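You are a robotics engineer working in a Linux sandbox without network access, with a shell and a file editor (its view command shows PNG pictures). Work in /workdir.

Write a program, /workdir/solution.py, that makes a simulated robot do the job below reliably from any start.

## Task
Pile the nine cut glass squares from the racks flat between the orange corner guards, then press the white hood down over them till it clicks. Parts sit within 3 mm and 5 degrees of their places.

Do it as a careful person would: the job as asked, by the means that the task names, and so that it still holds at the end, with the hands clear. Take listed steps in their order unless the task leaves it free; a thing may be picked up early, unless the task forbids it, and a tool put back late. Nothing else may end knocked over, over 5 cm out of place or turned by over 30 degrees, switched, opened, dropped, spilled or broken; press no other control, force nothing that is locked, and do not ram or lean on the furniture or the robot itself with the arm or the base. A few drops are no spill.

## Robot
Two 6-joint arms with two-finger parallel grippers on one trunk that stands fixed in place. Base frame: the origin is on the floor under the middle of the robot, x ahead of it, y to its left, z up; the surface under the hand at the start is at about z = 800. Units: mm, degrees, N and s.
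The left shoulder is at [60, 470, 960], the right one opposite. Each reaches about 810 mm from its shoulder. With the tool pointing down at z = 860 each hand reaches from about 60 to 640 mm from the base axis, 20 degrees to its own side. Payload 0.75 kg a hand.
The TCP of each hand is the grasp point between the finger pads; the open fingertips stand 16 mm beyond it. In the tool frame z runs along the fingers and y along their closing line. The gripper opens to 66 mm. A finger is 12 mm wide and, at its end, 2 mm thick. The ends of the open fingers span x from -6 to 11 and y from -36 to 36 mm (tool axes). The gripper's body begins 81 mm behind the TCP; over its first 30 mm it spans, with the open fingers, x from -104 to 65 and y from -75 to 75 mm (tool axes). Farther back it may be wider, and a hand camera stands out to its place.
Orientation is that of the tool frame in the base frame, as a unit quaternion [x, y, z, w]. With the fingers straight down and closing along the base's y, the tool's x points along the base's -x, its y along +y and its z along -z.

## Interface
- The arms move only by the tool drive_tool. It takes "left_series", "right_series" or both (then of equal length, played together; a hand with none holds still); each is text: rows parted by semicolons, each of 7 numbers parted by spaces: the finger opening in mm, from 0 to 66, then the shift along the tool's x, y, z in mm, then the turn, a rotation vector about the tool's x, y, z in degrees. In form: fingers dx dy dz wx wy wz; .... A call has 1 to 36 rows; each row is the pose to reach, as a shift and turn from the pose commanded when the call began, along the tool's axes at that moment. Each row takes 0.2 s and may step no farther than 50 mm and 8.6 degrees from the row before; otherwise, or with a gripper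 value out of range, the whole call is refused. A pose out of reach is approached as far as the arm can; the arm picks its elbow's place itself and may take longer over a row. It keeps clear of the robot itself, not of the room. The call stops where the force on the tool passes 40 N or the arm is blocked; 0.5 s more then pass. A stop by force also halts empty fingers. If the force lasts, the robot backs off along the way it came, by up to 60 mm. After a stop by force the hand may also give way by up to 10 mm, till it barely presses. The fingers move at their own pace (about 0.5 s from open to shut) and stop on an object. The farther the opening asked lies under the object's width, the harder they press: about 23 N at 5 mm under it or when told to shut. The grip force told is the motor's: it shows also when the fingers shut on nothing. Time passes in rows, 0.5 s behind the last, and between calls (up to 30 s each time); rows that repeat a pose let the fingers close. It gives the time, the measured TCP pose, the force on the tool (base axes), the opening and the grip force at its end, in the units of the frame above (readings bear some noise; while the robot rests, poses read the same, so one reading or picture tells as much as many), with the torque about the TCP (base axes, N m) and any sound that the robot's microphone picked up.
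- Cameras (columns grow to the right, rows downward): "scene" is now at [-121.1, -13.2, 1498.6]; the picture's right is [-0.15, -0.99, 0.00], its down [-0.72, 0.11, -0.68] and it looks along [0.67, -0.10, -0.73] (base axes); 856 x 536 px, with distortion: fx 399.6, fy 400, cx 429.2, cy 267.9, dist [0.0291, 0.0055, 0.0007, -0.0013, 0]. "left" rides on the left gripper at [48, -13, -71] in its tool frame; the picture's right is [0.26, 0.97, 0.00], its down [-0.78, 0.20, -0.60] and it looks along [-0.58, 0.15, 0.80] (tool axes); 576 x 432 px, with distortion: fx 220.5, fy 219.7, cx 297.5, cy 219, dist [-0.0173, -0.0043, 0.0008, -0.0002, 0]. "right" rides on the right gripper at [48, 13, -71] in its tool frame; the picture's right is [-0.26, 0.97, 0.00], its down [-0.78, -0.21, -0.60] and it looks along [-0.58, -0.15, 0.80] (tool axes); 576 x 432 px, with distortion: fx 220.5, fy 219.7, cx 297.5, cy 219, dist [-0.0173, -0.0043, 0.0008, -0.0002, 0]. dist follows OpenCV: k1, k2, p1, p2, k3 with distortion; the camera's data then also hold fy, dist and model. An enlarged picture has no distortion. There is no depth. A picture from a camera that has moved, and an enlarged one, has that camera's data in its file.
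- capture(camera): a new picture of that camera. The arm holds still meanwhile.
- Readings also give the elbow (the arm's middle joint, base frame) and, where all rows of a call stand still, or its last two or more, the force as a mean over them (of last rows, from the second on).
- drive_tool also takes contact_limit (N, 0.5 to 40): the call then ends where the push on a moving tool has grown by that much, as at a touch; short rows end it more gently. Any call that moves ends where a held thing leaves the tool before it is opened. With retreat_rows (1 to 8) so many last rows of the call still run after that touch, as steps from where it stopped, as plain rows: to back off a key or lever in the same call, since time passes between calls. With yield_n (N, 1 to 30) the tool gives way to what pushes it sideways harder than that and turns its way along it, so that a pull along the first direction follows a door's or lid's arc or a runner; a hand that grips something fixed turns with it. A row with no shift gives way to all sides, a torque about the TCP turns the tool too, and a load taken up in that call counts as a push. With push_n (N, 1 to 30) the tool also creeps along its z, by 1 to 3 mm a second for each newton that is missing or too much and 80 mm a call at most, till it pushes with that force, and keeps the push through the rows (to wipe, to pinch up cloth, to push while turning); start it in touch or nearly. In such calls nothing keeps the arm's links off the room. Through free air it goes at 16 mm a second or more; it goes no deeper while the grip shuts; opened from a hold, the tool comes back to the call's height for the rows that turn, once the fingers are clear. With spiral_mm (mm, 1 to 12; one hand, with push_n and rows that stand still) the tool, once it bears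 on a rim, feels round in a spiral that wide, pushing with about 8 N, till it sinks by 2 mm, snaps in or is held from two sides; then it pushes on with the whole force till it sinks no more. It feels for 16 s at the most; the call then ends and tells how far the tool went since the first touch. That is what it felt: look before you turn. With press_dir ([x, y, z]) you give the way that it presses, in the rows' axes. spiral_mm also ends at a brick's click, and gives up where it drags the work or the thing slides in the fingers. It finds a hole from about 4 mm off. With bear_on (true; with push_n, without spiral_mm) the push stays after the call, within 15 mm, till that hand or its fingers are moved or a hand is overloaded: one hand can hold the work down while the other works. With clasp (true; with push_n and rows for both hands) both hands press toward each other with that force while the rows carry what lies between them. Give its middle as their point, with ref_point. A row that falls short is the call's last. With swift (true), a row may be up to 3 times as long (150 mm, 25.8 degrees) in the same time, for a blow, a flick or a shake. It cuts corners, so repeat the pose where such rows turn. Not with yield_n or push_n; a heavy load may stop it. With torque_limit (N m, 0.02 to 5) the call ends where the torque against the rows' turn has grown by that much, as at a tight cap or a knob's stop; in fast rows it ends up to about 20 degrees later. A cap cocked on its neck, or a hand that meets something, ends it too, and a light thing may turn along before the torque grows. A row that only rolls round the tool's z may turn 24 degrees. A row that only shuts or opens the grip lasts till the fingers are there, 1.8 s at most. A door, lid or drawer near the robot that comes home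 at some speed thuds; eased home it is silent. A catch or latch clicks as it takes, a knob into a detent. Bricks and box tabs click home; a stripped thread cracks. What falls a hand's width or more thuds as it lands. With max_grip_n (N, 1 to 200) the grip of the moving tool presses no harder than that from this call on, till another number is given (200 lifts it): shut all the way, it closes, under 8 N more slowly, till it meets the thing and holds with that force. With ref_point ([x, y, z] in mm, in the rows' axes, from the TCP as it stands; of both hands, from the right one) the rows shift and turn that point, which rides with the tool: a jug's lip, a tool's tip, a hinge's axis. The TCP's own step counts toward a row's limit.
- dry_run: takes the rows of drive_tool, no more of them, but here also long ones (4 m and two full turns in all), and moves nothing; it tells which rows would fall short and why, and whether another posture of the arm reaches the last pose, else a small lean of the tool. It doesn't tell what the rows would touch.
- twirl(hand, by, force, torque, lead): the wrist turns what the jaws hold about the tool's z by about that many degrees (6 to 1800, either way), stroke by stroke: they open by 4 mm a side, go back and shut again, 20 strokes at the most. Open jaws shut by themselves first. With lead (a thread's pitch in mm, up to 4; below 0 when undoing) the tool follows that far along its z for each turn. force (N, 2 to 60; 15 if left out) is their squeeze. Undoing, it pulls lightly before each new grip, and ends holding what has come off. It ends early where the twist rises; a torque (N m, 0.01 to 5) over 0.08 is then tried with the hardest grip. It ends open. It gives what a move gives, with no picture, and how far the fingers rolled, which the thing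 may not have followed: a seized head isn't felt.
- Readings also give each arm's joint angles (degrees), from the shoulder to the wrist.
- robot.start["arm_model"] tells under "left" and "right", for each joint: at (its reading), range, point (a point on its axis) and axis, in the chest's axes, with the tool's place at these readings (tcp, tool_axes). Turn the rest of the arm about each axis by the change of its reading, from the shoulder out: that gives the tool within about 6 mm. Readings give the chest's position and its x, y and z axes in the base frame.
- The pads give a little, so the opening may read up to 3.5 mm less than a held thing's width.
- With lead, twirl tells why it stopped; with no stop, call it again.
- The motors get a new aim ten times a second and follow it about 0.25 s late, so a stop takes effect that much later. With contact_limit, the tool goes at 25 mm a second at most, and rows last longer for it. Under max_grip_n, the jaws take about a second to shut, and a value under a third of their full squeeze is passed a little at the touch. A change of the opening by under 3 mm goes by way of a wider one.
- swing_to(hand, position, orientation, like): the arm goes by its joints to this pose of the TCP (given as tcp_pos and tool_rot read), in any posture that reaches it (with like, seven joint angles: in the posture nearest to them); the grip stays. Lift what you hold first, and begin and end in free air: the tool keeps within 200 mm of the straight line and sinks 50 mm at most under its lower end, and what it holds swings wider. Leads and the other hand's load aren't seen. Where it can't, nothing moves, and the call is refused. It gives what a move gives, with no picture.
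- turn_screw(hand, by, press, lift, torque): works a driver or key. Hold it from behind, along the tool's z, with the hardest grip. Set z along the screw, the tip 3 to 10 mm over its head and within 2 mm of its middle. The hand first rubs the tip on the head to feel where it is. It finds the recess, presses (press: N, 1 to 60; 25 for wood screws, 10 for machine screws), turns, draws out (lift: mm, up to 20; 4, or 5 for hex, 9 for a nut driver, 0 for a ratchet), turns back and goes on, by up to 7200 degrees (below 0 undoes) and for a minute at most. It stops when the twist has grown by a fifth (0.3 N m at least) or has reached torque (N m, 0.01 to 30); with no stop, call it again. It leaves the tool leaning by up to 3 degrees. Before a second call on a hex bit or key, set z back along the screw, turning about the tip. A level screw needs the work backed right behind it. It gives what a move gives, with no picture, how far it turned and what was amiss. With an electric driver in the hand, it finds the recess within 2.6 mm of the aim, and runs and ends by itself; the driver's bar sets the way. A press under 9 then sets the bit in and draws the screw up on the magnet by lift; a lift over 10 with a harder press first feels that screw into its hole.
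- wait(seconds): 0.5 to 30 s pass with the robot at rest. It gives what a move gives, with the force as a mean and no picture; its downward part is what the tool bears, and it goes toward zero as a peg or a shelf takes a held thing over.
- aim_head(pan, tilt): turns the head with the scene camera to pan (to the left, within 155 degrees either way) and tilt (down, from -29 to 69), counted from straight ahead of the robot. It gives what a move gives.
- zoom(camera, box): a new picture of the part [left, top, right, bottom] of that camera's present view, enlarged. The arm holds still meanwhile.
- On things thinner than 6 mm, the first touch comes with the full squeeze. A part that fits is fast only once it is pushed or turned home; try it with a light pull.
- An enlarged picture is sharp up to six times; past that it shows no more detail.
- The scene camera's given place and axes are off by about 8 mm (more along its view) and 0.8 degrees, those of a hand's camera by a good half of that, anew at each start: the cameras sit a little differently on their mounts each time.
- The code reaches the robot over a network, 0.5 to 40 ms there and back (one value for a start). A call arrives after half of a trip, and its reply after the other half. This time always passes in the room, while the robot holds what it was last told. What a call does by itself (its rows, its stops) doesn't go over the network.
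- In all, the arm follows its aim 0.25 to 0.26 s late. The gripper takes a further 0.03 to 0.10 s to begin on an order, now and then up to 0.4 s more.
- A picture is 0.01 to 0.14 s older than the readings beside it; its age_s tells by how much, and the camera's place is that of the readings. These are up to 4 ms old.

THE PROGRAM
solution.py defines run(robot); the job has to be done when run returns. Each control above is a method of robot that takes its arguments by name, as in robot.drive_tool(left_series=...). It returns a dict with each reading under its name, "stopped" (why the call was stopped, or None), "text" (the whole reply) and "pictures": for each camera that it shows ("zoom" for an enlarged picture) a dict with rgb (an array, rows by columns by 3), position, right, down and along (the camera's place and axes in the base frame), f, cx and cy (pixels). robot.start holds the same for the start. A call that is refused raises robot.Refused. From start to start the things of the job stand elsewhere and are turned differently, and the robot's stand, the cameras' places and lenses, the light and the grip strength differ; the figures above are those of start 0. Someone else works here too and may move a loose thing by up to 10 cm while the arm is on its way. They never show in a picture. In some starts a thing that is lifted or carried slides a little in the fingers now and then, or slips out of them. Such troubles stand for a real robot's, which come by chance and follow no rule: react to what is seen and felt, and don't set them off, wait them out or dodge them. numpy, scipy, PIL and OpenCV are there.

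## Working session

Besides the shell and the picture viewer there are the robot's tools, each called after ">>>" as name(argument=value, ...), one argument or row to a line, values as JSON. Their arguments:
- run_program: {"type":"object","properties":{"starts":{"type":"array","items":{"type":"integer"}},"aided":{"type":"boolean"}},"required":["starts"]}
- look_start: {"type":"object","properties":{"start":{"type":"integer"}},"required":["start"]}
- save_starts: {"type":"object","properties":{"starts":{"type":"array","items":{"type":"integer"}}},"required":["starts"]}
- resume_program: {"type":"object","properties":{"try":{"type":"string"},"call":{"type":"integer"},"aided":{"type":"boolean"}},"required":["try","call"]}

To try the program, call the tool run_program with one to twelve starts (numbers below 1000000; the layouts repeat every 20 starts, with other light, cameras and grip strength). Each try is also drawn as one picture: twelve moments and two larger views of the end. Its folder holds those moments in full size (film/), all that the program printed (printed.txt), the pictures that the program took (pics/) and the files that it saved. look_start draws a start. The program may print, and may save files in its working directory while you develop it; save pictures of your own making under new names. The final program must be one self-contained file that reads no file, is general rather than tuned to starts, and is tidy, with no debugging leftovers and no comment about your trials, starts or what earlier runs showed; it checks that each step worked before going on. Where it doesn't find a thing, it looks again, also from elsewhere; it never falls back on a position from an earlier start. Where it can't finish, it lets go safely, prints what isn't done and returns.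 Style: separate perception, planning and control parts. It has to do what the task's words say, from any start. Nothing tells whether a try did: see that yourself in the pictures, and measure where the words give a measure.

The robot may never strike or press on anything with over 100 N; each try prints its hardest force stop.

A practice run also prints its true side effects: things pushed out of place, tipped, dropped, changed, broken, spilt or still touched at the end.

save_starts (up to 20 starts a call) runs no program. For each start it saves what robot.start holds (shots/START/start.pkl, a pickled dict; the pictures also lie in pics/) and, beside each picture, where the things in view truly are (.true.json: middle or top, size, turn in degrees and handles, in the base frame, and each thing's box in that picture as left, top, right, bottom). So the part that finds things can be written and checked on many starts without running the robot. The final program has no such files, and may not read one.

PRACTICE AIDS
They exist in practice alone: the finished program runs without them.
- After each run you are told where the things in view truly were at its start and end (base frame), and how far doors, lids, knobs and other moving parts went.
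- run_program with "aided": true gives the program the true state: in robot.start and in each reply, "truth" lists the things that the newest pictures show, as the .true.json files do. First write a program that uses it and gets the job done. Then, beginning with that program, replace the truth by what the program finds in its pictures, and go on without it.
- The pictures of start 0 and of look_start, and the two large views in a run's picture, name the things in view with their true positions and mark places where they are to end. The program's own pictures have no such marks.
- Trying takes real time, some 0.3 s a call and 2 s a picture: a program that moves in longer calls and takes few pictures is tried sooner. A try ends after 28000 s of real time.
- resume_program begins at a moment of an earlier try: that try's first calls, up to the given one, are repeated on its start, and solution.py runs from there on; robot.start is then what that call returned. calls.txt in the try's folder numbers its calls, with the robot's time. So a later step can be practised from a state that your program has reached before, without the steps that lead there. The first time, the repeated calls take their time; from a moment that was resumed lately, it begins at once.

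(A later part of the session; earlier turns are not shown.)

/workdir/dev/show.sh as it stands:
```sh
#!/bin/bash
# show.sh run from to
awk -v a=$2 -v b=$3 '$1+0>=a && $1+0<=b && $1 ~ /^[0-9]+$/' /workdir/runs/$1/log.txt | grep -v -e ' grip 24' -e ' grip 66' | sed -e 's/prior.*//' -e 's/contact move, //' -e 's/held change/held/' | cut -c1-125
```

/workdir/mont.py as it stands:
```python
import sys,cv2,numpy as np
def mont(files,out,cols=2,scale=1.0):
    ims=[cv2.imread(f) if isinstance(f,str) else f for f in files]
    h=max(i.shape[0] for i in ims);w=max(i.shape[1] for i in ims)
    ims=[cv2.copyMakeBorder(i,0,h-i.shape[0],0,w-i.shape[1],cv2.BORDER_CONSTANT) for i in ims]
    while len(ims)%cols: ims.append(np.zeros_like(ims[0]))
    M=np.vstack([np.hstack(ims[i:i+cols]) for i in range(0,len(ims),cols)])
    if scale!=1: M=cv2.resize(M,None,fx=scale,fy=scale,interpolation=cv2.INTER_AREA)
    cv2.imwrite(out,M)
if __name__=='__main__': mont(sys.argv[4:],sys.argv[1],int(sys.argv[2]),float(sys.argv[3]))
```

>>> run_program(
  starts=[39,27,43,50,58,46,48,51,54,57,49,42],
  aided=true,
)

```text
start 39: the program ran to its end; ended at 654 s after 317 calls; force stops 0; side effects: none; picture: runs/026_start39/film.png
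truly, at the start (base frame, mm): square packing base middle [466.0, -36.0, 858.0], turned 16.0 degrees; cut glass square middle [330.0, 162.0, 871.0], turned -90.0 degrees; cut glass square middle [366.0, 162.0, 871.0], turned -90.0 degrees; cut glass square middle [402.0, 162.0, 871.0], turned -90.0 degrees; cut glass square middle [438.0, 162.0, 871.0], turned -90.0 degrees; cut glass square middle [474.0, 163.0, 871.0], turned -90.0 degrees; cut glass square middle [510.0, 163.0, 871.0], turned -90.0 degrees; cut glass square middle [307.0, -239.0, 871.0], turned -90.0 degrees; cut glass square middle [343.0, -238.0, 871.0], turned -90.0 degrees; cut glass square middle [379.0, -238.0, 871.0], turned -90.0 degrees; white packing hood middle [515.0, -251.0, 854.0], turned 88.0 degrees; packing board middle [421.0, -38.0, 818.0], turned -90.0 degrees; top square of the stack middle [675.0, 216.0, 973.0], turned -89.0 degrees; stacked glass square middle [674.0, 217.0, 963.0], turned -90.0 degrees; stacked glass square middle [677.0, 215.0, 968.0], turned -90.0 degrees; stacked glass square middle [674.0, 216.0, 958.0], turned -90.0 degrees
truly, at the end (base frame, mm): square packing base middle [467.0, -35.0, 858.0], turned 16.0 degrees; cut glass square middle [466.0, -35.0, 871.0], turned -74.0 degrees; cut glass square middle [467.0, -34.0, 876.0], turned -74.0 degrees; cut glass square middle [467.0, -36.0, 881.0], turned -74.0 degrees; cut glass square middle [466.0, -35.0, 886.0], turned 16.0 degrees; cut glass square middle [467.0, -36.0, 891.0], turned -164.0 degrees; cut glass square middle [468.0, -36.0, 896.0], turned -74.0 degrees; cut glass square middle [467.0, -34.0, 856.0], turned -74.0 degrees; cut glass square middle [466.0, -34.0, 861.0],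 turned -74.0 degrees; cut glass square middle [466.0, -35.0, 866.0], turned -74.0 degrees; white packing hood middle [467.0, -35.0, 888.0], turned 106.0 degrees; first square of the single glass strip middle [302.0, -447.0, 802.0], turned -91.0 degrees; single glass square middle [308.0, -617.0, 802.0], turned -83.0 degrees; second square of the single glass strip middle [411.0, -449.0, 802.0], turned -91.0 degrees; third square of the single glass strip middle [520.0, -451.0, 802.0], turned -91.0 degrees
317 Done: the panes lie flat between the guards and the hood has clicked home.

start 27: the program ran to its end; ended at 614 s after 302 calls; force stops 0; side effects: none; picture: runs/026_start27/film.png
truly, at the start (base frame, mm): square packing base middle [413.0, 11.0, 858.0], turned -137.0 degrees; cut glass square middle [305.0, 183.0, 871.0], turned -92.0 degrees; cut glass square middle [341.0, 181.0, 871.0], turned -92.0 degrees; cut glass square middle [377.0, 180.0, 871.0], turned -92.0 degrees; cut glass square middle [413.0, 179.0, 871.0], turned -92.0 degrees; cut glass square middle [449.0, 178.0, 871.0], turned -92.0 degrees; cut glass square middle [485.0, 177.0, 871.0], turned -92.0 degrees; cut glass square middle [267.0, -216.0, 871.0], turned -92.0 degrees; cut glass square middle [303.0, -218.0, 871.0], turned -92.0 degrees; cut glass square middle [339.0, -219.0, 871.0], turned -92.0 degrees; white packing hood middle [464.0, -227.0, 855.0], turned 138.0 degrees; packing board middle [389.0, -20.0, 818.0], turned -92.0 degrees; top square of the stack middle [625.0, 265.0, 973.0], turned -89.0 degrees; stacked glass square middle [627.0, 265.0, 968.0], turned -90.0 degrees; stacked glass square middle [624.0, 267.0, 963.0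], turned -90.0 degrees; stacked glass square middle [624.0, 266.0, 958.0], turned -90.0 degrees
truly, at the end (base frame, mm): square packing base middle [414.0, 11.0, 858.0], turned -137.0 degrees; cut glass square middle [414.0, 12.0, 871.0], turned -137.0 degrees; cut glass square middle [414.0, 11.0, 876.0], turned -137.0 degrees; cut glass square middle [415.0, 11.0, 881.0], turned -137.0 degrees; cut glass square middle [415.0, 12.0, 886.0], turned -137.0 degrees; cut glass square middle [415.0, 11.0, 891.0], turned -137.0 degrees; cut glass square middle [415.0, 11.0, 896.0], turned -137.0 degrees; cut glass square middle [414.0, 12.0, 856.0], turned -47.0 degrees; cut glass square middle [414.0, 12.0, 861.0], turned -47.0 degrees; cut glass square middle [414.0, 13.0, 866.0], turned -47.0 degrees; white packing hood middle [414.0, 11.0, 888.0], turned 133.0 degrees; single glass square middle [258.0, -567.0, 802.0], turned -83.0 degrees; first square of the single glass strip middle [252.0, -397.0, 802.0], turned -91.0 degrees; second square of the single glass strip middle [361.0, -399.0, 802.0], turned -91.0 degrees; third square of the single glass strip middle [470.0, -401.0, 802.0], turned -91.0 degrees; top square of the stack middle [625.0, 265.0, 973.0], turned -89.0 degrees
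302 Done: the panes lie flat between the guards and the hood has clicked home.

start 43: the program ran to its end; ended at 618 s after 285 calls; force stops 0; side effects: none; picture: runs/026_start43/film.png
truly, at the start (base frame, mm): square packing base middle [361.0, 146.0, 858.0], turned -117.0 degrees; cut glass square middle [299.0, 331.0, 871.0], turned -91.0 degrees; cut glass square middle [335.0, 330.0, 871.0], turned -91.0 degrees; cut glass square middle [371.0, 329.0, 871.0], turned -91.0 degrees; cut glass square middle [407.0, 328.0, 871.0], turned -91.0 degrees; cut glass square middle [443.0, 327.0, 871.0], turned -91.0 degrees; cut glass square middle [479.0, 326.0, 871.0], turned -91.0 degrees; cut glass square middle [263.0, -68.0, 871.0], turned -91.0 degrees; cut glass square middle [299.0, -69.0, 871.0], turned -91.0 degrees; cut glass square middle [335.0, -70.0, 871.0], turned -91.0 degrees; white packing hood middle [454.0, -68.0, 855.0], turned -91.0 degrees; single glass square middle [258.0, -467.0, 802.0], turned -83.0 degrees; second square of the single glass strip middle [361.0, -299.0, 802.0], turned -91.0 degrees; third square of the single glass strip middle [470.0, -301.0, 802.0], turned -91.0 degrees; first square of the left glass strip middle [506.0, -638.0, 802.0], turned -90.0 degrees; first square of the single glass strip middle [252.0, -297.0, 802.0], turned -91.0 degrees
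truly, at the end (base frame, mm): square packing base middle [361.0, 146.0, 858.0], turned -117.0 degrees; white packing hood middle [361.0, 146.0, 888.0], turned -28.0 degrees; single glass square middle [258.0, -467.0, 802.0], turned -83.0 degrees; top square of the stack middle [625.0, 366.0, 973.0], turned -89.0 degrees; stacked glass square middle [624.0, 367.0, 963.0], turned -90.0 degrees; stacked glass square middle [627.0, 365.0, 968.0], turned -90.0 degrees; stacked glass square middle [624.0, 366.0, 958.0], turned -90.0 degrees; stacked glass square middle [624.0, 364.0, 953.0], turned -89.0 degrees; stacked glass square middle [624.0, 365.0, 948.0], turned -89.0 degrees; stacked glass square middle [624.0, 366.0, 943.0], turned -89.0 degrees; stacked glass square middle [622.0, 365.0, 938.0], turned -89.0 degrees; stacked glass square middle [623.0, 366.0, 933.0], turned -89.0 degrees; first square of the single glass strip middle [252.0, -297.0, 802.0], turned -91.0 degrees; second square of the single glass strip middle [361.0, -299.0, 802.0], turned -91.0 degrees; tenth square from the top of the stack middle [623.0, 366.0, 928.0], turned -89.0 degrees; stacked glass square middle [622.0, 365.0, 923.0], turned -89.0 degrees
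285 Done: the panes lie flat between the guards and the hood has clicked home.

start 50: the program ran to its end; ended at 643 s after 310 calls; force stops 0; side effects: none; picture: runs/026_start50/film.png
truly, at the start (base frame, mm): square packing base middle [386.0, -31.0, 858.0], turned 78.0 degrees; cut glass square middle [353.0, 154.0, 871.0], turned -92.0 degrees; cut glass square middle [389.0, 153.0, 871.0], turned -92.0 degrees; cut glass square middle [425.0, 151.0, 871.0], turned -92.0 degrees; cut glass square middle [461.0, 150.0, 871.0], turned -92.0 degrees; cut glass square middle [497.0, 148.0, 871.0], turned -92.0 degrees; cut glass square middle [533.0, 147.0, 871.0], turned -92.0 degrees; cut glass square middle [311.0, -244.0, 871.0], turned -92.0 degrees; cut glass square middle [347.0, -246.0, 871.0], turned -92.0 degrees; cut glass square middle [383.0, -247.0, 871.0], turned -92.0 degrees; white packing hood middle [520.0, -255.0, 855.0], turned 129.0 degrees; packing board middle [435.0, -49.0, 818.0], turned -92.0 degrees; top square of the stack middle [675.0, 216.0, 973.0], turned -89.0 degrees; stacked glass square middle [674.0, 217.0, 963.0], turned -90.0 degrees; stacked glass square middle [677.0, 215.0, 968.0], turned -90.0 degrees; stacked glass square middle [674.0, 216.0, 958.0], turned -90.0 degrees
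truly, at the end (base frame, mm): square packing base middle [386.0, -32.0, 858.0], turned 78.0 degrees; cut glass square middle [387.0, -33.0, 856.0], turned -102.0 degrees; cut glass square middle [385.0, -32.0, 861.0], turned -102.0 degrees; cut glass square middle [387.0, -33.0, 866.0], turned -102.0 degrees; cut glass square middle [386.0, -32.0, 871.0], turned -102.0 degrees; cut glass square middle [387.0, -33.0, 876.0], turned -102.0 degrees; cut glass square middle [387.0, -33.0, 896.0], turned -102.0 degrees; cut glass square middle [386.0, -31.0, 881.0], turned -12.0 degrees; cut glass square middle [387.0, -31.0, 886.0], turned -11.0 degrees; cut glass square middle [387.0, -31.0, 891.0], turned -11.0 degrees; white packing hood middle [386.0, -32.0, 888.0], turned 168.0 degrees; first square of the single glass strip middle [302.0, -447.0, 802.0], turned -91.0 degrees; single glass square middle [308.0, -617.0, 802.0], turned -83.0 degrees; second square of the single glass strip middle [411.0, -449.0, 802.0], turned -91.0 degrees; third square of the single glass strip middle [520.0, -451.0, 802.0], turned -91.0 degrees
310 Done: the panes lie flat between the guards and the hood has clicked home.

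start 58: the program ran to its end; ended at 603 s after 294 calls; force stops 0; side effects: none; picture: runs/026_start58/film.png
truly, at the start (base frame, mm): square packing base middle [577.0, -31.0, 858.0], turned -3.0 degrees; cut glass square middle [375.0, 119.0, 871.0], turned -90.0 degrees; cut glass square middle [411.0, 119.0, 871.0], turned -90.0 degrees; cut glass square middle [447.0, 119.0, 871.0], turned -90.0 degrees; cut glass square middle [483.0, 120.0, 871.0], turned -90.0 degrees; cut glass square middle [519.0, 120.0, 871.0], turned -90.0 degrees; cut glass square middle [555.0, 120.0, 871.0], turned -90.0 degrees; cut glass square middle [351.0, -281.0, 871.0], turned -90.0 degrees; cut glass square middle [387.0, -281.0, 871.0], turned -90.0 degrees; cut glass square middle [423.0, -281.0, 871.0], turned -90.0 degrees; white packing hood middle [556.0, -240.0, 855.0], turned -117.0 degrees; packing board middle [466.0, -81.0, 818.0], turned -90.0 degrees; top square of the stack middle [725.0, 165.0, 973.0], turned -89.0 degrees; stacked glass square middle [724.0, 167.0, 963.0], turned -90.0 degrees; stacked glass square middle [724.0, 166.0, 958.0], turned -90.0 degrees; stacked glass square middle [724.0, 164.0, 953.0], turned -89.0 degrees
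truly, at the end (base frame, mm): square packing base middle [578.0, -32.0, 858.0], turned -3.0 degrees; cut glass square middle [577.0, -32.0, 871.0], turned -93.0 degrees; cut glass square middle [577.0, -32.0, 876.0], turned -93.0 degrees; cut glass square middle [579.0, -32.0, 881.0], turned -93.0 degrees; cut glass square middle [578.0, -32.0, 886.0], turned -93.0 degrees; cut glass square middle [579.0, -32.0, 891.0], turned -93.0 degrees; cut glass square middle [579.0, -33.0, 896.0], turned -93.0 degrees; cut glass square middle [579.0, -32.0, 856.0], turned -93.0 degrees; cut glass square middle [579.0, -33.0, 861.0], turned -93.0 degrees; cut glass square middle [579.0, -32.0, 866.0], turned -93.0 degrees; white packing hood middle [578.0, -32.0, 888.0], turned -92.0 degrees; first square of the single glass strip middle [352.0, -497.0, 802.0], turned -91.0 degrees; single glass square middle [358.0, -667.0, 802.0], turned -83.0 degrees; second square of the single glass strip middle [461.0, -499.0, 802.0], turned -91.0 degrees; third square of the single glass strip middle [570.0, -501.0, 802.0], turned -91.0 degrees
294 Done: the panes lie flat between the guards and the hood has clicked home.

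start 46: the program ran to its end; ended at 611 s after 294 calls; force stops 0; side effects: none; picture: runs/026_start46/film.png
truly, at the start (base frame, mm): square packing base middle [409.0, -43.0, 858.0], turned 16.0 degrees; cut glass square middle [282.0, 183.0, 871.0], turned -90.0 degrees; cut glass square middle [318.0, 183.0, 871.0], turned -90.0 degrees; cut glass square middle [354.0, 184.0, 871.0], turned -90.0 degrees; cut glass square middle [390.0, 184.0, 871.0], turned -90.0 degrees; cut glass square middle [426.0, 184.0, 871.0], turned -90.0 degrees; cut glass square middle [462.0, 185.0, 871.0], turned -90.0 degrees; cut glass square middle [260.0, -217.0, 871.0], turned -90.0 degrees; cut glass square middle [296.0, -217.0, 871.0], turned -90.0 degrees; cut glass square middle [332.0, -217.0, 871.0], turned -90.0 degrees; white packing hood middle [451.0, -211.0, 855.0], turned -90.0 degrees; packing board middle [374.0, -16.0, 818.0], turned -90.0 degrees; first square of the single glass strip middle [252.0, -397.0, 802.0], turned -91.0 degrees; top square of the stack middle [625.0, 265.0, 973.0], turned -89.0 degrees; stacked glass square middle [624.0, 267.0, 963.0], turned -90.0 degrees; stacked glass square middle [627.0, 265.0, 968.0], turned -90.0 degrees
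truly, at the end (base frame, mm): square packing base middle [410.0, -43.0, 858.0], turned 16.0 degrees; cut glass square middle [409.0, -44.0, 856.0], turned -164.0 degrees; cut glass square middle [410.0, -42.0, 861.0], turned -164.0 degrees; cut glass square middle [410.0, -42.0, 866.0], turned -164.0 degrees; cut glass square middle [409.0, -44.0, 871.0], turned -164.0 degrees; cut glass square middle [410.0, -42.0, 876.0], turned -164.0 degrees; cut glass square middle [410.0, -43.0, 881.0], turned -164.0 degrees; cut glass square middle [411.0, -44.0, 896.0], turned -74.0 degrees; white packing hood middle [410.0, -43.0, 888.0], turned -74.0 degrees; single glass square middle [258.0, -567.0, 802.0], turned -83.0 degrees; first square of the single glass strip middle [252.0, -397.0, 802.0], turned -91.0 degrees; second square of the single glass strip middle [361.0, -399.0, 802.0], turned -91.0 degrees; third square of the single glass strip middle [470.0, -401.0, 802.0], turned -91.0 degrees
294 Done: the panes lie flat between the guards and the hood has clicked home.

start 48: the program ran to its end; ended at 638 s after 309 calls; force stops 0; side effects: none; picture: runs/026_start48/film.png
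truly, at the start (base frame, mm): square packing base middle [351.0, -35.0, 858.0], turned 69.0 degrees; cut glass square middle [304.0, 188.0, 871.0], turned -91.0 degrees; cut glass square middle [340.0, 187.0, 871.0], turned -91.0 degrees; cut glass square middle [376.0, 187.0, 871.0], turned -91.0 degrees; cut glass square middle [412.0, 186.0, 871.0], turned -91.0 degrees; cut glass square middle [448.0, 186.0, 871.0], turned -91.0 degrees; cut glass square middle [484.0, 185.0, 871.0], turned -91.0 degrees; cut glass square middle [271.0, -211.0, 871.0], turned -91.0 degrees; cut glass square middle [307.0, -212.0, 871.0], turned -91.0 degrees; cut glass square middle [343.0, -213.0, 871.0], turned -91.0 degrees; white packing hood middle [462.0, -210.0, 855.0], turned -91.0 degrees; packing board middle [390.0, -14.0, 818.0], turned -91.0 degrees; top square of the stack middle [625.0, 266.0, 973.0], turned -89.0 degrees; stacked glass square middle [624.0, 267.0, 963.0], turned -90.0 degrees; stacked glass square middle [627.0, 265.0, 968.0], turned -90.0 degrees; stacked glass square middle [624.0, 264.0, 953.0], turned -89.0 degrees
truly, at the end (base frame, mm): square packing base middle [352.0, -36.0, 858.0], turned 68.0 degrees; cut glass square middle [353.0, -37.0, 856.0], turned -112.0 degrees; cut glass square middle [353.0, -36.0, 861.0], turned -112.0 degrees; cut glass square middle [353.0, -37.0, 866.0], turned -112.0 degrees; cut glass square middle [352.0, -36.0, 871.0], turned -112.0 degrees; cut glass square middle [353.0, -36.0, 876.0], turned -112.0 degrees; cut glass square middle [353.0, -36.0, 881.0], turned -112.0 degrees; cut glass square middle [353.0, -35.0, 886.0], turned -112.0 degrees; cut glass square middle [354.0, -35.0,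 891.0], turned -112.0 degrees; cut glass square middle [353.0, -35.0, 896.0], turned -22.0 degrees; white packing hood middle [352.0, -36.0, 888.0], turned -111.0 degrees; single glass square middle [258.0, -567.0, 802.0], turned -83.0 degrees; first square of the single glass strip middle [252.0, -397.0, 802.0], turned -91.0 degrees; second square of the single glass strip middle [361.0, -399.0, 802.0], turned -91.0 degrees; third square of the single glass strip middle [470.0, -401.0, 802.0], turned -91.0 degrees; top square of the stack middle [625.0, 266.0, 973.0], turned -89.0 degrees
309 Done: the panes lie flat between the guards and the hood has clicked home.

start 51: the program ran to its end; ended at 611 s after 298 calls; force stops 0; side effects: none; picture: runs/026_start51/film.png
truly, at the start (base frame, mm): square packing base middle [357.0, 78.0, 858.0], turned -108.0 degrees; cut glass square middle [289.0, 262.0, 871.0], turned -90.0 degrees; cut glass square middle [325.0, 262.0, 871.0], turned -90.0 degrees; cut glass square middle [361.0, 262.0, 871.0], turned -90.0 degrees; cut glass square middle [397.0, 262.0, 871.0], turned -90.0 degrees; cut glass square middle [433.0, 262.0, 871.0], turned -90.0 degrees; cut glass square middle [469.0, 262.0, 871.0], turned -90.0 degrees; cut glass square middle [263.0, -138.0, 871.0], turned -90.0 degrees; cut glass square middle [299.0, -138.0, 871.0], turned -90.0 degrees; cut glass square middle [335.0, -138.0, 871.0], turned -90.0 degrees; white packing hood middle [456.0, -117.0, 855.0], turned 14.0 degrees; top square of the stack middle [625.0, 315.0, 973.0], turned -89.0 degrees; stacked glass square middle [624.0, 317.0, 963.0], turned -90.0 degrees; stacked glass square middle [627.0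, 315.0, 968.0], turned -90.0 degrees; stacked glass square middle [624.0, 316.0, 958.0], turned -90.0 degrees; stacked glass square middle [624.0, 314.0, 953.0], turned -89.0 degrees
truly, at the end (base frame, mm): square packing base middle [358.0, 78.0, 858.0], turned -108.0 degrees; cut glass square middle [359.0, 77.0, 856.0], turned -108.0 degrees; cut glass square middle [357.0, 78.0, 861.0], turned -108.0 degrees; cut glass square middle [358.0, 77.0, 866.0], turned -108.0 degrees; cut glass square middle [358.0, 78.0, 871.0], turned -108.0 degrees; cut glass square middle [359.0, 78.0, 876.0], turned -108.0 degrees; cut glass square middle [359.0, 78.0, 881.0], turned -108.0 degrees; cut glass square middle [359.0, 79.0, 896.0], turned -18.0 degrees; white packing hood middle [358.0, 78.0, 888.0], turned 72.0 degrees; single glass square middle [258.0, -517.0, 802.0], turned -83.0 degrees; first square of the single glass strip middle [252.0, -347.0, 802.0], turned -91.0 degrees; second square of the single glass strip middle [361.0, -349.0, 802.0], turned -91.0 degrees; top square of the stack middle [625.0, 315.0, 973.0], turned -89.0 degrees; stacked glass square middle [624.0, 317.0, 963.0], turned -90.0 degrees; stacked glass square middle [627.0, 315.0, 968.0], turned -90.0 degrees; third square of the single glass strip middle [470.0, -351.0, 802.0], turned -91.0 degrees
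298 Done: the panes lie flat between the guards and the hood has clicked home.

start 54: the program ran to its end; ended at 885 s after 442 calls; force stops 3, the hardest at 42 N; side effects: none; picture: runs/026_start54/film.png
truly, at the start (base frame, mm): square packing base middle [334.0, -49.0, 858.0], turned 90.0 degrees; cut glass square middle [298.0, 192.0, 871.0], turned -90.0 degrees; cut glass square middle [334.0, 192.0, 871.0], turned -90.0 degrees; cut glass square middle [370.0, 192.0, 871.0], turned -90.0 degrees; cut glass square middle [406.0, 191.0, 871.0], turned -90.0 degrees; cut glass square middle [442.0, 191.0, 871.0], turned -90.0 degrees; cut glass square middle [478.0, 191.0, 871.0], turned -90.0 degrees; cut glass square middle [270.0, -208.0, 871.0], turned -90.0 degrees; cut glass square middle [306.0, -208.0, 871.0], turned -90.0 degrees; cut glass square middle [342.0, -208.0, 871.0], turned -90.0 degrees; white packing hood middle [461.0, -204.0, 855.0], turned -90.0 degrees; packing board middle [387.0, -9.0, 818.0], turned -90.0 degrees; second square of the single glass strip middle [361.0, -399.0, 802.0], turned -91.0 degrees; first square of the single glass strip middle [252.0, -397.0, 802.0], turned -91.0 degrees; top square of the stack middle [625.0, 266.0, 973.0], turned -89.0 degrees; stacked glass square middle [624.0, 267.0, 963.0], turned -90.0 degrees
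truly, at the end (base frame, mm): square packing base middle [334.0, -49.0, 858.0], turned 90.0 degrees; cut glass square middle [334.0, -50.0, 856.0], turned 180.0 degrees; cut glass square middle [334.0, -49.0, 861.0], turned 0.0 degrees; cut glass square middle [334.0, -48.0, 866.0], turned 180.0 degrees; cut glass square middle [333.0, -49.0, 871.0], turned 180.0 degrees; cut glass square middle [334.0, -49.0, 876.0], turned -90.0 degrees; cut glass square middle [334.0, -48.0, 881.0], turned -90.0 degrees; cut glass square middle [333.0, -50.0, 886.0], turned -90.0 degrees; cut glass square middle [333.0, -49.0, 891.0], turned -90.0 degrees; cut glass square middle [335.0, -49.0, 896.0], turned -90.0 degrees; white packing hood middle [478.0, -193.0, 855.0], turned -90.0 degrees; single glass square middle [258.0, -567.0, 802.0], turned -83.0 degrees; first square of the single glass strip middle [252.0, -397.0, 802.0], turned -91.0 degrees; second square of the single glass strip middle [361.0, -399.0, 802.0], turned -91.0 degrees; third square of the single glass strip middle [470.0, -401.0, 802.0], turned -91.0 degrees
280 Setback: the base is not where it was.
305 Setback: the fingers do not get round the knob.
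333 Setback: the fingers do not get round the knob.
358 Setback: the right arm was stopped: stopped in row 4 (right hand): the force on the tool passed its limit at 42 N (the readings are from after the stop); the commanded pose is now the measured one.
387 Setback: the fingers do not get round the knob.
410 Setback: the right arm was stopped: stopped in row 9 (right hand): the force on the tool passed its limit at 42 N (the readings are from after the stop); the commanded pose is now the measured one.
438 Setback: the right arm was stopped: stopped in row 4 (right hand): the force on the tool passed its limit at 40 N (the readings are from after the stop); the commanded pose is now the measured one.
442 Not done: 0 of the 9 panes are not known to lie flat on the pile, and the hood is not known to be pressed home.

start 57: the program ran to its end; ended at 636 s after 302 calls; force stops 0; side effects: none; picture: runs/026_start57/film.png
truly, at the start (base frame, mm): square packing base middle [402.0, -7.0, 858.0], turned -133.0 degrees; cut glass square middle [275.0, 187.0, 871.0], turned -89.0 degrees; cut glass square middle [311.0, 188.0, 871.0], turned -89.0 degrees; cut glass square middle [347.0, 189.0, 871.0], turned -89.0 degrees; cut glass square middle [383.0, 189.0, 871.0], turned -89.0 degrees; cut glass square middle [419.0, 190.0, 871.0], turned -89.0 degrees; cut glass square middle [455.0, 191.0, 871.0], turned -89.0 degrees; cut glass square middle [257.0, -213.0, 871.0], turned -89.0 degrees; cut glass square middle [293.0, -213.0, 871.0], turned -89.0 degrees; cut glass square middle [329.0, -212.0, 871.0], turned -89.0 degrees; white packing hood middle [451.0, -235.0, 855.0], turned 42.0 degrees; packing board middle [369.0,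 -11.0, 818.0], turned -89.0 degrees; top square of the stack middle [625.0, 265.0, 973.0], turned -89.0 degrees; stacked glass square middle [624.0, 267.0, 963.0], turned -90.0 degrees; stacked glass square middle [627.0, 265.0, 968.0], turned -90.0 degrees; stacked glass square middle [624.0, 266.0, 958.0], turned -90.0 degrees
truly, at the end (base frame, mm): square packing base middle [403.0, -8.0, 858.0], turned -133.0 degrees; cut glass square middle [404.0, -8.0, 856.0], turned -133.0 degrees; cut glass square middle [403.0, -9.0, 861.0], turned 47.0 degrees; cut glass square middle [404.0, -8.0, 866.0], turned -133.0 degrees; cut glass square middle [403.0, -9.0, 871.0], turned -133.0 degrees; cut glass square middle [404.0, -8.0, 876.0], turned -133.0 degrees; cut glass square middle [403.0, -9.0, 881.0], turned -133.0 degrees; cut glass square middle [404.0, -8.0, 886.0], turned -43.0 degrees; cut glass square middle [405.0, -8.0, 891.0], turned -43.0 degrees; cut glass square middle [405.0, -8.0, 896.0], turned -43.0 degrees; white packing hood middle [403.0, -8.0, 888.0], turned 47.0 degrees; single glass square middle [258.0, -567.0, 802.0], turned -83.0 degrees; first square of the single glass strip middle [252.0, -397.0, 802.0], turned -91.0 degrees; second square of the single glass strip middle [361.0, -399.0, 802.0], turned -91.0 degrees; third square of the single glass strip middle [470.0, -401.0, 802.0], turned -91.0 degrees; top square of the stack middle [625.0, 265.0, 973.0], turned -89.0 degrees
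302 Done: the panes lie flat between the guards and the hood has clicked home.

start 49: the program ran to its end; ended at 444 s after 208 calls; force stops 0; side effects: pile square6 is still touched; picture: runs/026_start49/film.png
truly, at the start (base frame, mm): square packing base middle [570.0, 162.0, 858.0], turned 26.0 degrees; cut glass square middle [406.0, 339.0, 871.0], turned -92.0 degrees; cut glass square middle [442.0, 338.0, 871.0], turned -92.0 degrees; cut glass square middle [478.0, 337.0, 871.0], turned -92.0 degrees; cut glass square middle [514.0, 336.0, 871.0], turned -92.0 degrees; cut glass square middle [550.0, 334.0, 871.0], turned -92.0 degrees; cut glass square middle [586.0, 333.0, 871.0], turned -92.0 degrees; cut glass square middle [366.0, -60.0, 871.0], turned -92.0 degrees; cut glass square middle [402.0, -61.0, 871.0], turned -92.0 degrees; cut glass square middle [438.0, -62.0, 871.0], turned -92.0 degrees; white packing hood middle [553.0, -31.0, 855.0], turned 163.0 degrees; single glass square middle [358.0, -467.0, 802.0], turned -83.0 degrees; first square of the left glass strip middle [606.0, -638.0, 802.0], turned -90.0 degrees; first square of the middle glass strip middle [606.0, -748.0, 802.0], turned -90.0 degrees; packing board middle [489.0, 136.0, 818.0], turned -92.0 degrees; first square of the single glass strip middle [352.0, -297.0, 802.0], turned -91.0 degrees
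truly, at the end (base frame, mm): square packing base middle [571.0, 161.0, 858.0], turned 27.0 degrees; cut glass square middle [572.0, 161.0, 856.0], turned -63.0 degrees; cut glass square middle [571.0, 161.0, 861.0], turned -64.0 degrees; cut glass square middle [570.0, 161.0, 866.0], turned -64.0 degrees; cut glass square middle [571.0, 162.0, 871.0], turned -63.0 degrees; cut glass square middle [571.0, 162.0, 876.0], turned -64.0 degrees; cut glass square middle [586.0, 333.0, 871.0], turned -92.0 degrees; cut glass square middle [582.0, 135.0, 1010.0], turned 33.0 degrees; cut glass square middle [403.0, -61.0, 871.0], turned -92.0 degrees; cut glass square middle [439.0, -62.0, 871.0], turned -92.0 degrees; white packing hood middle [554.0, -31.0, 855.0], turned 163.0 degrees; packing board middle [489.0, 136.0, 818.0], turned -92.0 degrees; top square of the stack middle [725.0, 366.0, 973.0], turned -89.0 degrees; stacked glass square middle [727.0, 365.0, 968.0], turned -90.0 degrees; stacked glass square middle [724.0, 367.0, 963.0], turned -90.0 degrees; stacked glass square middle [724.0, 366.0, 958.0], turned -90.0 degrees
206 Setback: the pane does not stand on the pile.
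207 Setback: there is no free way for the left arm.
208 Setback: there is no free way for the left arm.
208 Setback: there is no free way for the left arm.
208 Setback: there is no free way for the left arm.
208 Setback: there is no free way for the left arm.
208 Setback: there is no free way for the left arm.
208 The left hand may not be clear: there is no free way for the left arm.
208 Not done: 4 of the 9 panes are not known to lie flat on the pile, and the hood is not known to be pressed home.

start 42: the program ran to its end; ended at 666 s after 309 calls; force stops 0; side effects: none; picture: runs/026_start42/film.png
truly, at the start (base frame, mm): square packing base middle [465.0, -92.0, 858.0], turned -30.0 degrees; cut glass square middle [348.0, 130.0, 871.0], turned -90.0 degrees; cut glass square middle [384.0, 130.0, 871.0], turned -90.0 degrees; cut glass square middle [420.0, 130.0, 871.0], turned -90.0 degrees; cut glass square middle [456.0, 130.0, 871.0], turned -90.0 degrees; cut glass square middle [492.0, 130.0, 871.0], turned -90.0 degrees; cut glass square middle [528.0, 130.0, 871.0], turned -90.0 degrees; cut glass square middle [322.0, -270.0, 871.0], turned -90.0 degrees; cut glass square middle [358.0, -270.0, 871.0], turned -90.0 degrees; cut glass square middle [394.0, -270.0, 871.0], turned -90.0 degrees; white packing hood middle [513.0, -265.0, 855.0], turned -90.0 degrees; packing board middle [438.0, -70.0, 818.0], turned -90.0 degrees; first square of the single glass strip middle [302.0, -447.0, 802.0], turned -91.0 degrees; second square of the single glass strip middle [411.0, -449.0, 802.0], turned -91.0 degrees; leaflet middle [718.0, -127.0, 933.0], turned -93.0 degrees; third square of the single glass strip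 middle [520.0, -451.0, 802.0], turned -91.0 degrees
truly, at the end (base frame, mm): square packing base middle [466.0, -93.0, 858.0], turned -30.0 degrees; cut glass square middle [466.0, -94.0, 856.0], turned -120.0 degrees; cut glass square middle [465.0, -92.0, 861.0], turned -120.0 degrees; cut glass square middle [465.0, -92.0, 866.0], turned -120.0 degrees; cut glass square middle [465.0, -94.0, 886.0], turned 60.0 degrees; cut glass square middle [465.0, -93.0, 891.0], turned 60.0 degrees; cut glass square middle [467.0, -94.0, 896.0], turned -120.0 degrees; cut glass square middle [467.0, -94.0, 871.0], turned -120.0 degrees; cut glass square middle [467.0, -93.0, 876.0], turned -30.0 degrees; cut glass square middle [467.0, -92.0, 881.0], turned -30.0 degrees; white packing hood middle [466.0, -93.0, 888.0], turned -30.0 degrees; first square of the single glass strip middle [302.0, -447.0, 802.0], turned -91.0 degrees; single glass square middle [308.0, -617.0, 802.0], turned -83.0 degrees; second square of the single glass strip middle [411.0, -449.0, 802.0], turned -91.0 degrees; third square of the single glass strip middle [520.0, -451.0, 802.0], turned -91.0 degrees
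309 Done: the panes lie flat between the guards and the hood has clicked home.
```

```bash
cd /workdir && python3 dev/brief.py 026_start54 026_start49 && dev/show.sh 026_start54 268 335; dev/show.sh 026_start49 180 210
```

```text
== 026_start54

9 #0 l -90,200,0,0,0 L270,0,60 -2 2 3 5 0 pile(0.0,0.98/147)
40 #1 l -54,200,0,0,0 L270,180,52 -1 1 3 4 0 pile(0.2,0.97/148)
67 #2 l -18,200,180,0,0 L270,180,52 -1 3 4 5 1 pile(0.3,0.97/151)
95 #3 l 18,200,180,0,0 L270,180,52 -2 0 2 4 1 pile(-0.1,0.98/154)
126 #4 l 54,200,0,-15,0 L0,0,60 -2 0 2 3 1 pile(1.4,0.99/155)
156 #5 l 90,200,0,-15,70 L0,0,60 -1 1 3 5 1 pile(1.0,0.99/158)
183 #6 r -116,-200,180,0,0 L0,180,60 198:base[8, 1] 202:base?0.43/46 -0 3 15 17 (11,-1,15) pile(1.0,0.99/161)
214 #7 r -80,-200,180,0,0 L0,180,60 230:base?0.61/51 -1 3 15 17 9 pile(1.2,0.99/163)
241 #8 r -44,-200,180,0,0 L0,180,60 260:base?0.58/45 0 2 1 (-0,3,14) (0,4,16) 9 pile(1.0,0.99/165) C C270,0,0 277:base?0.59/100 280:base?0.64/87 <280 Setback: the base is not where it was.> 285:hood?0.51/445 290:rack?0.10/647 pile(0.9,0.99/165) C C285,0,0 295:base[-1, -8] <305 Setback: the fingers do not get round the knob.> 0 311:hood?0.44/431 316:rack?0.10/651 pile(0.9,0.99/165) C C180,0,0 322:base[-10, 0] <333 Setback: the fingers do not get round the knob.> -2 340:hood?0.49/496 345:rack?0.10/650 pile(0.9,0.99/165) C C300,0,0 350:base[6, -2] <358 drive_tool STOP stopped in row 4 (right hand): the force on the to> <358 Setback: the right arm was stopped: stopped in row 4 (right h> 9 365:hood?0.44/441 370:rack?0.14/647 pile(1.0,0.99/165) C C165,0,0 376:base[-9, 1] <387 Setback: the fingers do not get round the knob.> -1 394:hood?0.43/551 399:rack?0.16/651 pile(0.9,0.99/165) C C315,0,0 404:base[8, -2] <410 drive_tool STOP stopped in row 9 (right hand): the force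 on the to> <410 Setback: the right arm was stopped: stopped in row 9 (right h> 10 417:hood?0.48/497 422:rack?0.12/650 pile(0.9,0.99/165) C C150,0,0 427:base[-8, 2] <438 drive_tool STOP stopped in row 4 (right hand): the force on the to> <438 Setback: the right arm was stopped: stopped in row 4 (right h> 8 <442 Not done: 0 of the 9 panes are not known to lie flat on the p>
== 026_start49

9 #0 l -90,200,0,0,0 L0,0,45 -1 2 3 5 0 pile(0.7,0.91/117)
38 #1 l -54,200,0,-15,0 L0,0,60 -1 2 2 4 0 pile(0.5,0.97/117)
68 #2 l -18,200,0,-15,0 L0,0,60 84:HELD[0, 0, 6, 0, 0, 0] 0 1 3 2 3 1 pile(0.6,0.97/119)
101 #3 l 18,200,0,-15,0 L0,0,60 0 2 2 4 1 pile(0.7,0.98/121)
132 #4 l 54,200,0,-15,70 L0,0,60 148:HELD[-2, 0, 5, 0, 0, 0] -1 1 3 2 4 2 pile(0.3,0.98/123)
166 #5 l -116,-200,0,-30,70 L270,180,66 9 0 9 -3 8 -1 8 -3 6 (-1,-4,16) 201:pane?0.65/168 201:HELD[-2, 1, 4, 2, -9, 1] (-1,-4,10) 203:pane?0.62/157 203:pane?0.63/151 203:HELD[-1, 0, 0, 2, -7, 1] (-2,-6,10) 205:HELD[0, 0, -1, -1, -11, 0] (-2,-4,10) <206 Setback: the pane does not stand on the pile.> -5 <207 Setback: there is no free way for the left arm.> 6 <208 Setback: there is no free way for the left arm.> <208 Setback: there is no free way for the left arm.> <208 Setback: there is no free way for the left arm.> <208 Setback: there is no free way for the left arm.> <208 Setback: there is no free way for the left arm.> <208 The left hand may not be clear: there is no free way for the > <208 Not done: 4 of the 9 panes are not known to lie flat on the p>
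268 off [0.3 3.7 15.7] 2.0 deg
269 off [0.7 0.1 9.0] 1.1 deg
272 base [-0.4 0.1 -0.1 0.0 0.2 0.1] sup 0.97/269 z2 0 
272 pile [-0.1 -0.6 1.0 -0.0 -0.9 -0.0] sup 0.99/165 z2 1 
273 hood [-0.1 0.0 0.1 -0.0 0.0 0.0] sup 0.96/648 z2 0 
273 COVER None
273 COVER (np.float64(6.203595958118537), Cover(yaw=270, tilt=0, side=0))
277 base [-1.5 -8.9 -0.9 -2.0 0.3 -0.1] sup 0.59/100 z2 29 
280 base [-2.7 -9.7 -1.2 -2.2 0.4 0.1] sup 0.64/87 z2 28 
280 SAID Setback: the base is not where it was.
285 hood [-1.7 3.0 -3.1 0.1 3.0 -0.5] sup 0.51/445 z2 13 
288 base [-0.0 0.0 0.1 -0.0 0.1 0.0] sup 0.94/170 z2 0 
289 hood [-1.8 0.7 2.1 0.0 -0.1 0.0] sup 0.97/434 z2 0 
290 rack [1.3 -0.0 1.4 0.0 -0.0 -0.0] sup 0.10/647 z2 4 
290 stock 9 []
291 base [-0.0 -0.1 -0.2 -0.0 0.2 -0.0] sup 0.97/269 z2 1 
291 pile [-0.1 -0.6 0.9 0.0 -0.9 0.0] sup 0.99/165 z2 1 
292 hood [-0.1 -0.1 0.0 -0.0 0.1 -0.0] sup 0.97/651 z2 0 
292 COVER None
292 COVER (np.float64(6.3612166344963015), Cover(yaw=285, tilt=0, side=0))
295 base [-0.9 -8.1 1.8 0.5 0.4 0.5] sup 0.84/166 z2 27 
297 hood [4.0 2.1 -2.8 0.3 -0.0 0.2] sup 0.98/166 z2 16 
298 settle 1 moves, miss 0.3
299 hood [1.5 1.0 -1.5 0.5 0.2 0.1] sup 0.99/193 z2 9 
305 settle 6 moves, miss 5.3
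305 SAID Setback: the fingers do not get round the knob.
306 off [0.9 -0.3 0.1] 0.5 deg
311 hood [-0.3 -1.1 -2.5 -0.6 1.9 -0.6] sup 0.44/431 z2 5 
314 base [0.1 0.0 0.0 0.0 0.1 0.0] sup 0.94/170 z2 0 
315 hood [-1.4 0.5 1.7 0.0 -0.1 0.0] sup 0.97/431 z2 0 
316 rack [1.2 -0.0 1.3 0.0 -0.0 -0.0] sup 0.10/651 z2 4 
316 stock 9 []
317 base [0.4 -0.3 -0.4 0.1 0.2 -0.1] sup 0.97/269 z2 1 
317 pile [-0.1 -0.5 0.9 0.0 -0.9 0.1] sup 0.99/165 z2 1 
318 hood [-0.0 -0.2 0.0 0.0 0.0 -0.0] sup 0.97/647 z2 0 
318 COVER None
318 COVER (np.float64(5.71688466573344), Cover(yaw=180, tilt=0, side=0))
322 base [-10.5 0.1 1.2 -0.3 0.3 0.3] sup 0.87/128 z2 15 
324 hood [1.6 -1.6 -2.2 0.0 -0.1 -0.2] sup 1.00/151 z2 6 
326 settle 2 moves, miss 0.8
327 hood [0.4 0.1 -1.1 0.2 -0.0 -0.0] sup 0.97/160 z2 2 
333 settle 6 moves, miss 5.3
333 SAID Setback: the fingers do not get round the knob.
334 off [-0.9 -0.3 -2.3] 0.1 deg
181 pane [0.6 -0.3 0.5 -0.9 -0.3 -0.2] sup 0.89/176 z2 8 
181 pane [-0.2 0.2 3.3 -0.8 -0.3 0.2] sup 0.91/158 z2 2 
181 pane [-0.4 0.1 2.9 -0.8 -1.1 0.3] sup 0.92/155 z2 2 
181 TRUE-believed [2.6 2.6 -2.9] base at [570.0, 161.0, 858.0] 27.0 depth 20
181 held [0.6 -0.5 0.5 -0.9 -0.3 -0.2] in base [73.5 -32.1 169.8 73.9 -141.1 169.8]
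182 base [-0.6 1.4 -0.8 0.1 0.1 0.2] sup 0.93/95 z2 2 
184 settle 1 moves, miss 1.4
185 pane [0.5 -0.4 0.6 -0.9 -0.3 -0.2] sup 0.93/164 z2 10 
185 pane [-0.3 0.1 3.4 -0.8 -0.2 0.2] sup 0.94/153 z2 2 
185 pane [-0.4 0.1 3.2 -0.8 -0.6 0.3] sup 0.95/151 z2 2 
185 TRUE-believed [1.6 3.0 -2.7] base at [570.0, 161.0, 858.0] 27.0 depth 20
185 held [-0.0 -0.1 0.1 -0.0 -0.0 0.0] in base [46.0 55.5 108.1 46.0 -53.4 107.6]
185 base [-0.3 0.3 -0.5 0.0 0.0 0.0] sup 0.97/29 z2 0 
186 off [1.0 -0.9 9.1] 1.3 deg
187 off [-2.1 -1.2 0.0] 0.6 deg
188 settle 1 moves, miss 1.0
189 off [1.3 -1.5 8.7] 1.3 deg
190 off [-0.8 -0.3 -2.6] 0.4 deg
191 settle 1 moves, miss 0.8
192 off [1.0 -0.6 7.7] 0.7 deg
193 off [-1.1 0.0 -0.6] 0.2 deg
194 settle 1 moves, miss 0.2
195 off [0.9 -1.0 7.6] 1.0 deg
196 off [-1.3 -1.0 -2.9] 0.4 deg
197 settle 1 moves, miss 0.7
198 off [1.5 -0.7 5.9] 0.9 deg
200 off [-1.4 -4.0 15.5] 1.8 deg
201 pane [-0.1 -0.3 0.1 0.5 -0.2 -1.4] sup 0.65/168 z2 15 
201 pane [-1.1 -0.0 6.0 0.5 -0.3 -0.3] sup 0.66/144 z2 2 
201 pane [-3.3 0.2 4.4 0.7 -9.5 0.9] sup 0.94/110 z2 8 
201 TRUE-believed [-0.8 1.3 2.0] base at [571.0, 161.0, 858.0] 27.0 depth 15
201 held [-2.2 0.9 4.4 1.6 -9.2 1.0] in base [55.6 66.3 95.4 60.4 -41.1 77.1]
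202 off [-1.1 -3.5 10.3] 1.1 deg
203 pane [0.0 -0.0 0.0 1.7 -0.1 -0.5] sup 0.62/157 z2 5 
203 pane [-0.1 0.0 0.7 1.7 -0.5 -0.4] sup 0.63/151 z2 4 
203 pane [-1.6 0.1 -0.1 1.9 -7.3 0.6] sup 0.90/121 z2 7 
203 TRUE-believed [-0.8 0.9 2.3] base at [571.0, 161.0, 858.0] 27.0 depth 15
203 held [-0.9 0.3 -0.1 1.9 -7.3 0.6] in base [54.3 61.1 91.2 58.3 -47.0 77.8]
204 off [-1.8 -5.9 10.5] 1.4 deg
205 pane [-0.4 0.0 0.0 -1.4 -0.2 -1.4] sup 0.69/191 z2 16 
205 pane [-0.6 0.1 0.6 -1.4 -1.1 -1.3] sup 0.68/192 z2 15 
205 pane [-1.4 0.2 -1.1 -1.4 -11.4 0.0] sup 0.91/172 z2 4 
205 TRUE-believed [-0.1 -3.9 1.4] base at [571.0, 161.0, 858.0] 27.0 depth 15
205 held [-0.2 0.0 -1.4 -1.4 -11.4 0.0] in base [48.2 66.2 94.9 56.1 -40.6 74.6]
206 off [-2.0 -4.2 9.5] 1.1 deg
206 SAID Setback: the pane does not stand on the pile.
207 off [1.0 1.0 -4.8] 0.6 deg
207 SAID Setback: there is no free way for the left arm.
208 off [-0.7 -0.1 6.3] 0.4 deg
208 SAID Setback: there is no free way for the left arm.
208 SAID Setback: there is no free way for the left arm.
208 SAID Setback: there is no free way for the left arm.
208 SAID Setback: there is no free way for the left arm.
208 SAID Setback: there is no free way for the left arm.
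208 SAID The left hand may not be clear: there is no free way for the left arm.
208 SAID Not done: 4 of the 9 panes are not known to lie flat on the pile, and the hood is not known to be pressed home.
```

```bash
cd /workdir && tail -12 runs/026_start54/log.txt; dev/show.sh 026_start54 183 268 | grep -v " pane \[" | head -90; cd runs/026_start54; python3 ../../mont.py ../../pics/m.png 3 0.8 o277_base.jpg o280_base.jpg o295_base.jpg o297_hood.jpg o299_hood.jpg o322_base.jpg
```

```text
439 contact move, off [1.0 1.6 8.4] 1.3 deg
440 grip 66.0 66.0
442 SAID Not done: 0 of the 9 panes are not known to lie flat on the pile, and the hood is not known to be pressed home.
level [807.0]
('scene', 'mount') [-1.3 10.0 4.1 1.2 0.3 -0.3]
('left', 'mount') [-1.1 1.6 5.8 0.2 0.1 -0.5]
('left', 'joints') [-1.0 -0.7 0.5 3.5 -2.0 -1.4]
('right', 'mount') [2.1 -1.7 3.7 -0.1 -0.5 0.8]
('right', 'joints') [1.7 -0.1 -1.7 -6.7 0.8 -2.3]
board [389.7 -11.2 0.0 0.0 -0.0 -0.9]
base [338.7 -52.6 0.0 0.0 0.0 -0.4]
hood [480.8 -198.7 0.8 0.1 -0.8 0.1]
183 hood [-0.1 -0.0 0.1 -0.1 -0.0 -0.0] sup 0.95/629 z2 0 
183 PICK 6 right ((-116.0, -200.0), 180, 0, 0) 4.1s
186 rack [-19.8 11.6 -16.2 2.6 4.8 -5.0] sup 0.93/193 z2 8 
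188 rack [2.1 0.5 -0.8 0.4 1.2 -0.3] sup 0.96/263 z2 4 
190 settle 1 moves, miss 1.8
191 settle 1 moves, miss 0.6
193 grip 0 4.7
195 LAY Lay(side=0, flip=180, tilt=60)
197 TRUE-believed [-4.8 3.6 -6.4] base at [334.0, -50.0, 858.0] 90.0 depth 21
197 held [0.3 -0.1 0.1 -0.8 0.0 0.1] in base [25.5 49.8 183.9 25.1 -59.2 183.7]
198 base [7.9 0.6 3.0 0.4 -0.5 -0.2] sup 0.86/169 z2 22 
201 settle 2 moves, miss 1.1
202 TRUE-believed [-0.6 0.8 -4.1] base at [334.0, -50.0, 858.0] 90.0 depth 21
202 held [0.1 -0.1 -0.0 -0.2 0.0 0.0] in base [45.9 53.6 106.8 45.6 -55.4 106.9]
202 base [1.9 0.7 0.2 -0.1 0.2 -0.0] sup 0.43/46 z2 6 
203 off [1.0 0.1 -0.0] 0.2 deg
205 off [0.6 0.2 3.3] 0.7 deg
206 TRUE-believed [-2.1 0.3 -4.0] base at [334.0, -50.0, 858.0] 90.0 depth 21
206 held [-0.0 0.1 0.0 0.2 -0.0 0.0] in base [53.6 55.7 80.6 54.0 -53.2 79.5]
208 off [1.5 1.9 15.0] 1.8 deg
209 off [1.7 1.8 16.9] 2.0 deg
210 off [11.1 -1.0 15.4] 2.3 deg
213 base [-0.7 0.0 -0.2 -0.0 0.2 0.2] sup 0.98/284 z2 1 
213 pile [-0.4 -1.8 1.0 0.0 -0.8 0.0] sup 0.99/161 z2 5 
214 hood [-0.1 -0.0 0.0 -0.1 0.0 -0.0] sup 0.96/630 z2 0 
214 PICK 7 right ((-80.0, -200.0), 180, 0, 0) 1.7s
216 rack [-0.0 -0.0 -0.7 -0.0 0.0 0.2] sup 0.97/196 z2 1 
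218 settle 1 moves, miss 1.1
220 settle 2 moves, miss 1.1
222 grip 0 4.3
224 LAY Lay(side=0, flip=180, tilt=60)
226 TRUE-believed [-1.4 3.5 -3.5] base at [334.0, -49.0, 858.0] 90.0 depth 20
226 held [-0.1 -0.1 0.1 -0.7 0.0 0.4] in base [26.5 51.8 182.0 25.6 -57.2 182.0]
227 base [1.5 0.2 1.1 0.1 0.1 -0.4] sup 0.90/174 z2 4 
229 settle 1 moves, miss 1.0
230 TRUE-believed [-0.9 0.1 -3.4] base at [334.0, -49.0, 858.0] 90.0 depth 20
230 held [0.0 -0.0 -0.0 -0.1 0.0 0.1] in base [46.3 54.6 108.6 45.8 -54.4 107.7]
230 base [1.4 0.8 0.2 -0.0 0.1 0.0] sup 0.61/51 z2 4 
231 off [-0.8 -0.1 -1.3] 0.2 deg
232 off [-1.1 1.1 2.6] 0.6 deg
233 TRUE-believed [-1.0 -0.6 -3.1] base at [334.0, -49.0, 858.0] 90.0 depth 20
233 held [-0.0 0.0 0.0 -0.0 -0.0 -0.0] in base [51.0 56.7 84.4 51.4 -52.3 83.3]
235 off [2.1 2.9 14.8] 1.7 deg
236 off [2.0 2.6 16.8] 2.1 deg
237 off [0.7 0.1 8.9] 1.1 deg
240 base [-0.4 0.0 -0.4 -0.0 0.2 0.1] sup 0.97/277 z2 1 
240 pile [-0.2 -1.0 1.2 0.0 -0.9 0.0] sup 0.99/163 z2 2 
241 hood [-0.1 0.0 0.0 -0.0 0.0 -0.0] sup 0.97/629 z2 0 
241 PICK 8 right ((-44.0, -200.0), 180, 0, 0) 2.1s
243 rack [-0.5 0.1 -0.2 -0.1 0.0 0.2] sup 0.98/102 z2 1 
245 settle 1 moves, miss 1.6
247 settle 2 moves, miss 0.9
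249 grip 0 4.5
251 LAY Lay(side=0, flip=180, tilt=60)
253 TRUE-believed [-0.5 3.9 -2.6] base at [334.0, -49.0, 858.0] 90.0 depth 19
253 held [0.3 -0.2 -0.0 -0.8 0.0 0.2] in base [26.4 49.0 184.6 25.9 -60.0 183.6]
254 base [0.8 0.6 0.7 0.0 0.3 -0.3] sup 0.88/188 z2 3 
259 settle 4 moves, miss 1.0
260 TRUE-believed [-0.7 0.5 -2.4] base at [334.0, -49.0, 858.0] 90.0 depth 19
260 held [-0.1 -0.0 -0.0 -0.2 0.0 0.1] in base [47.3 55.0 108.4 46.8 -54.0 108.1]
260 base [1.1 0.4 0.2 -0.0 0.1 -0.0] sup 0.58/45 z2 2 
261 off [-0.6 0.1 0.2] 0.4 deg
262 off [-0.5 0.6 2.1] 0.1 deg
263 TRUE-believed [-1.7 0.4 -2.6] base at [334.0, -49.0, 858.0] 90.0 depth 19
263 held [0.0 -0.0 0.0 0.1 0.0 0.1] in base [52.1 55.1 88.5 52.1 -53.9 88.5]
264 grip 10.0 10.6
265 off [-1.4 0.3 1.2] 0.3 deg
267 off [-0.0 3.3 13.6] 1.6 deg
268 off [0.3 3.7 15.7] 2.0 deg
```

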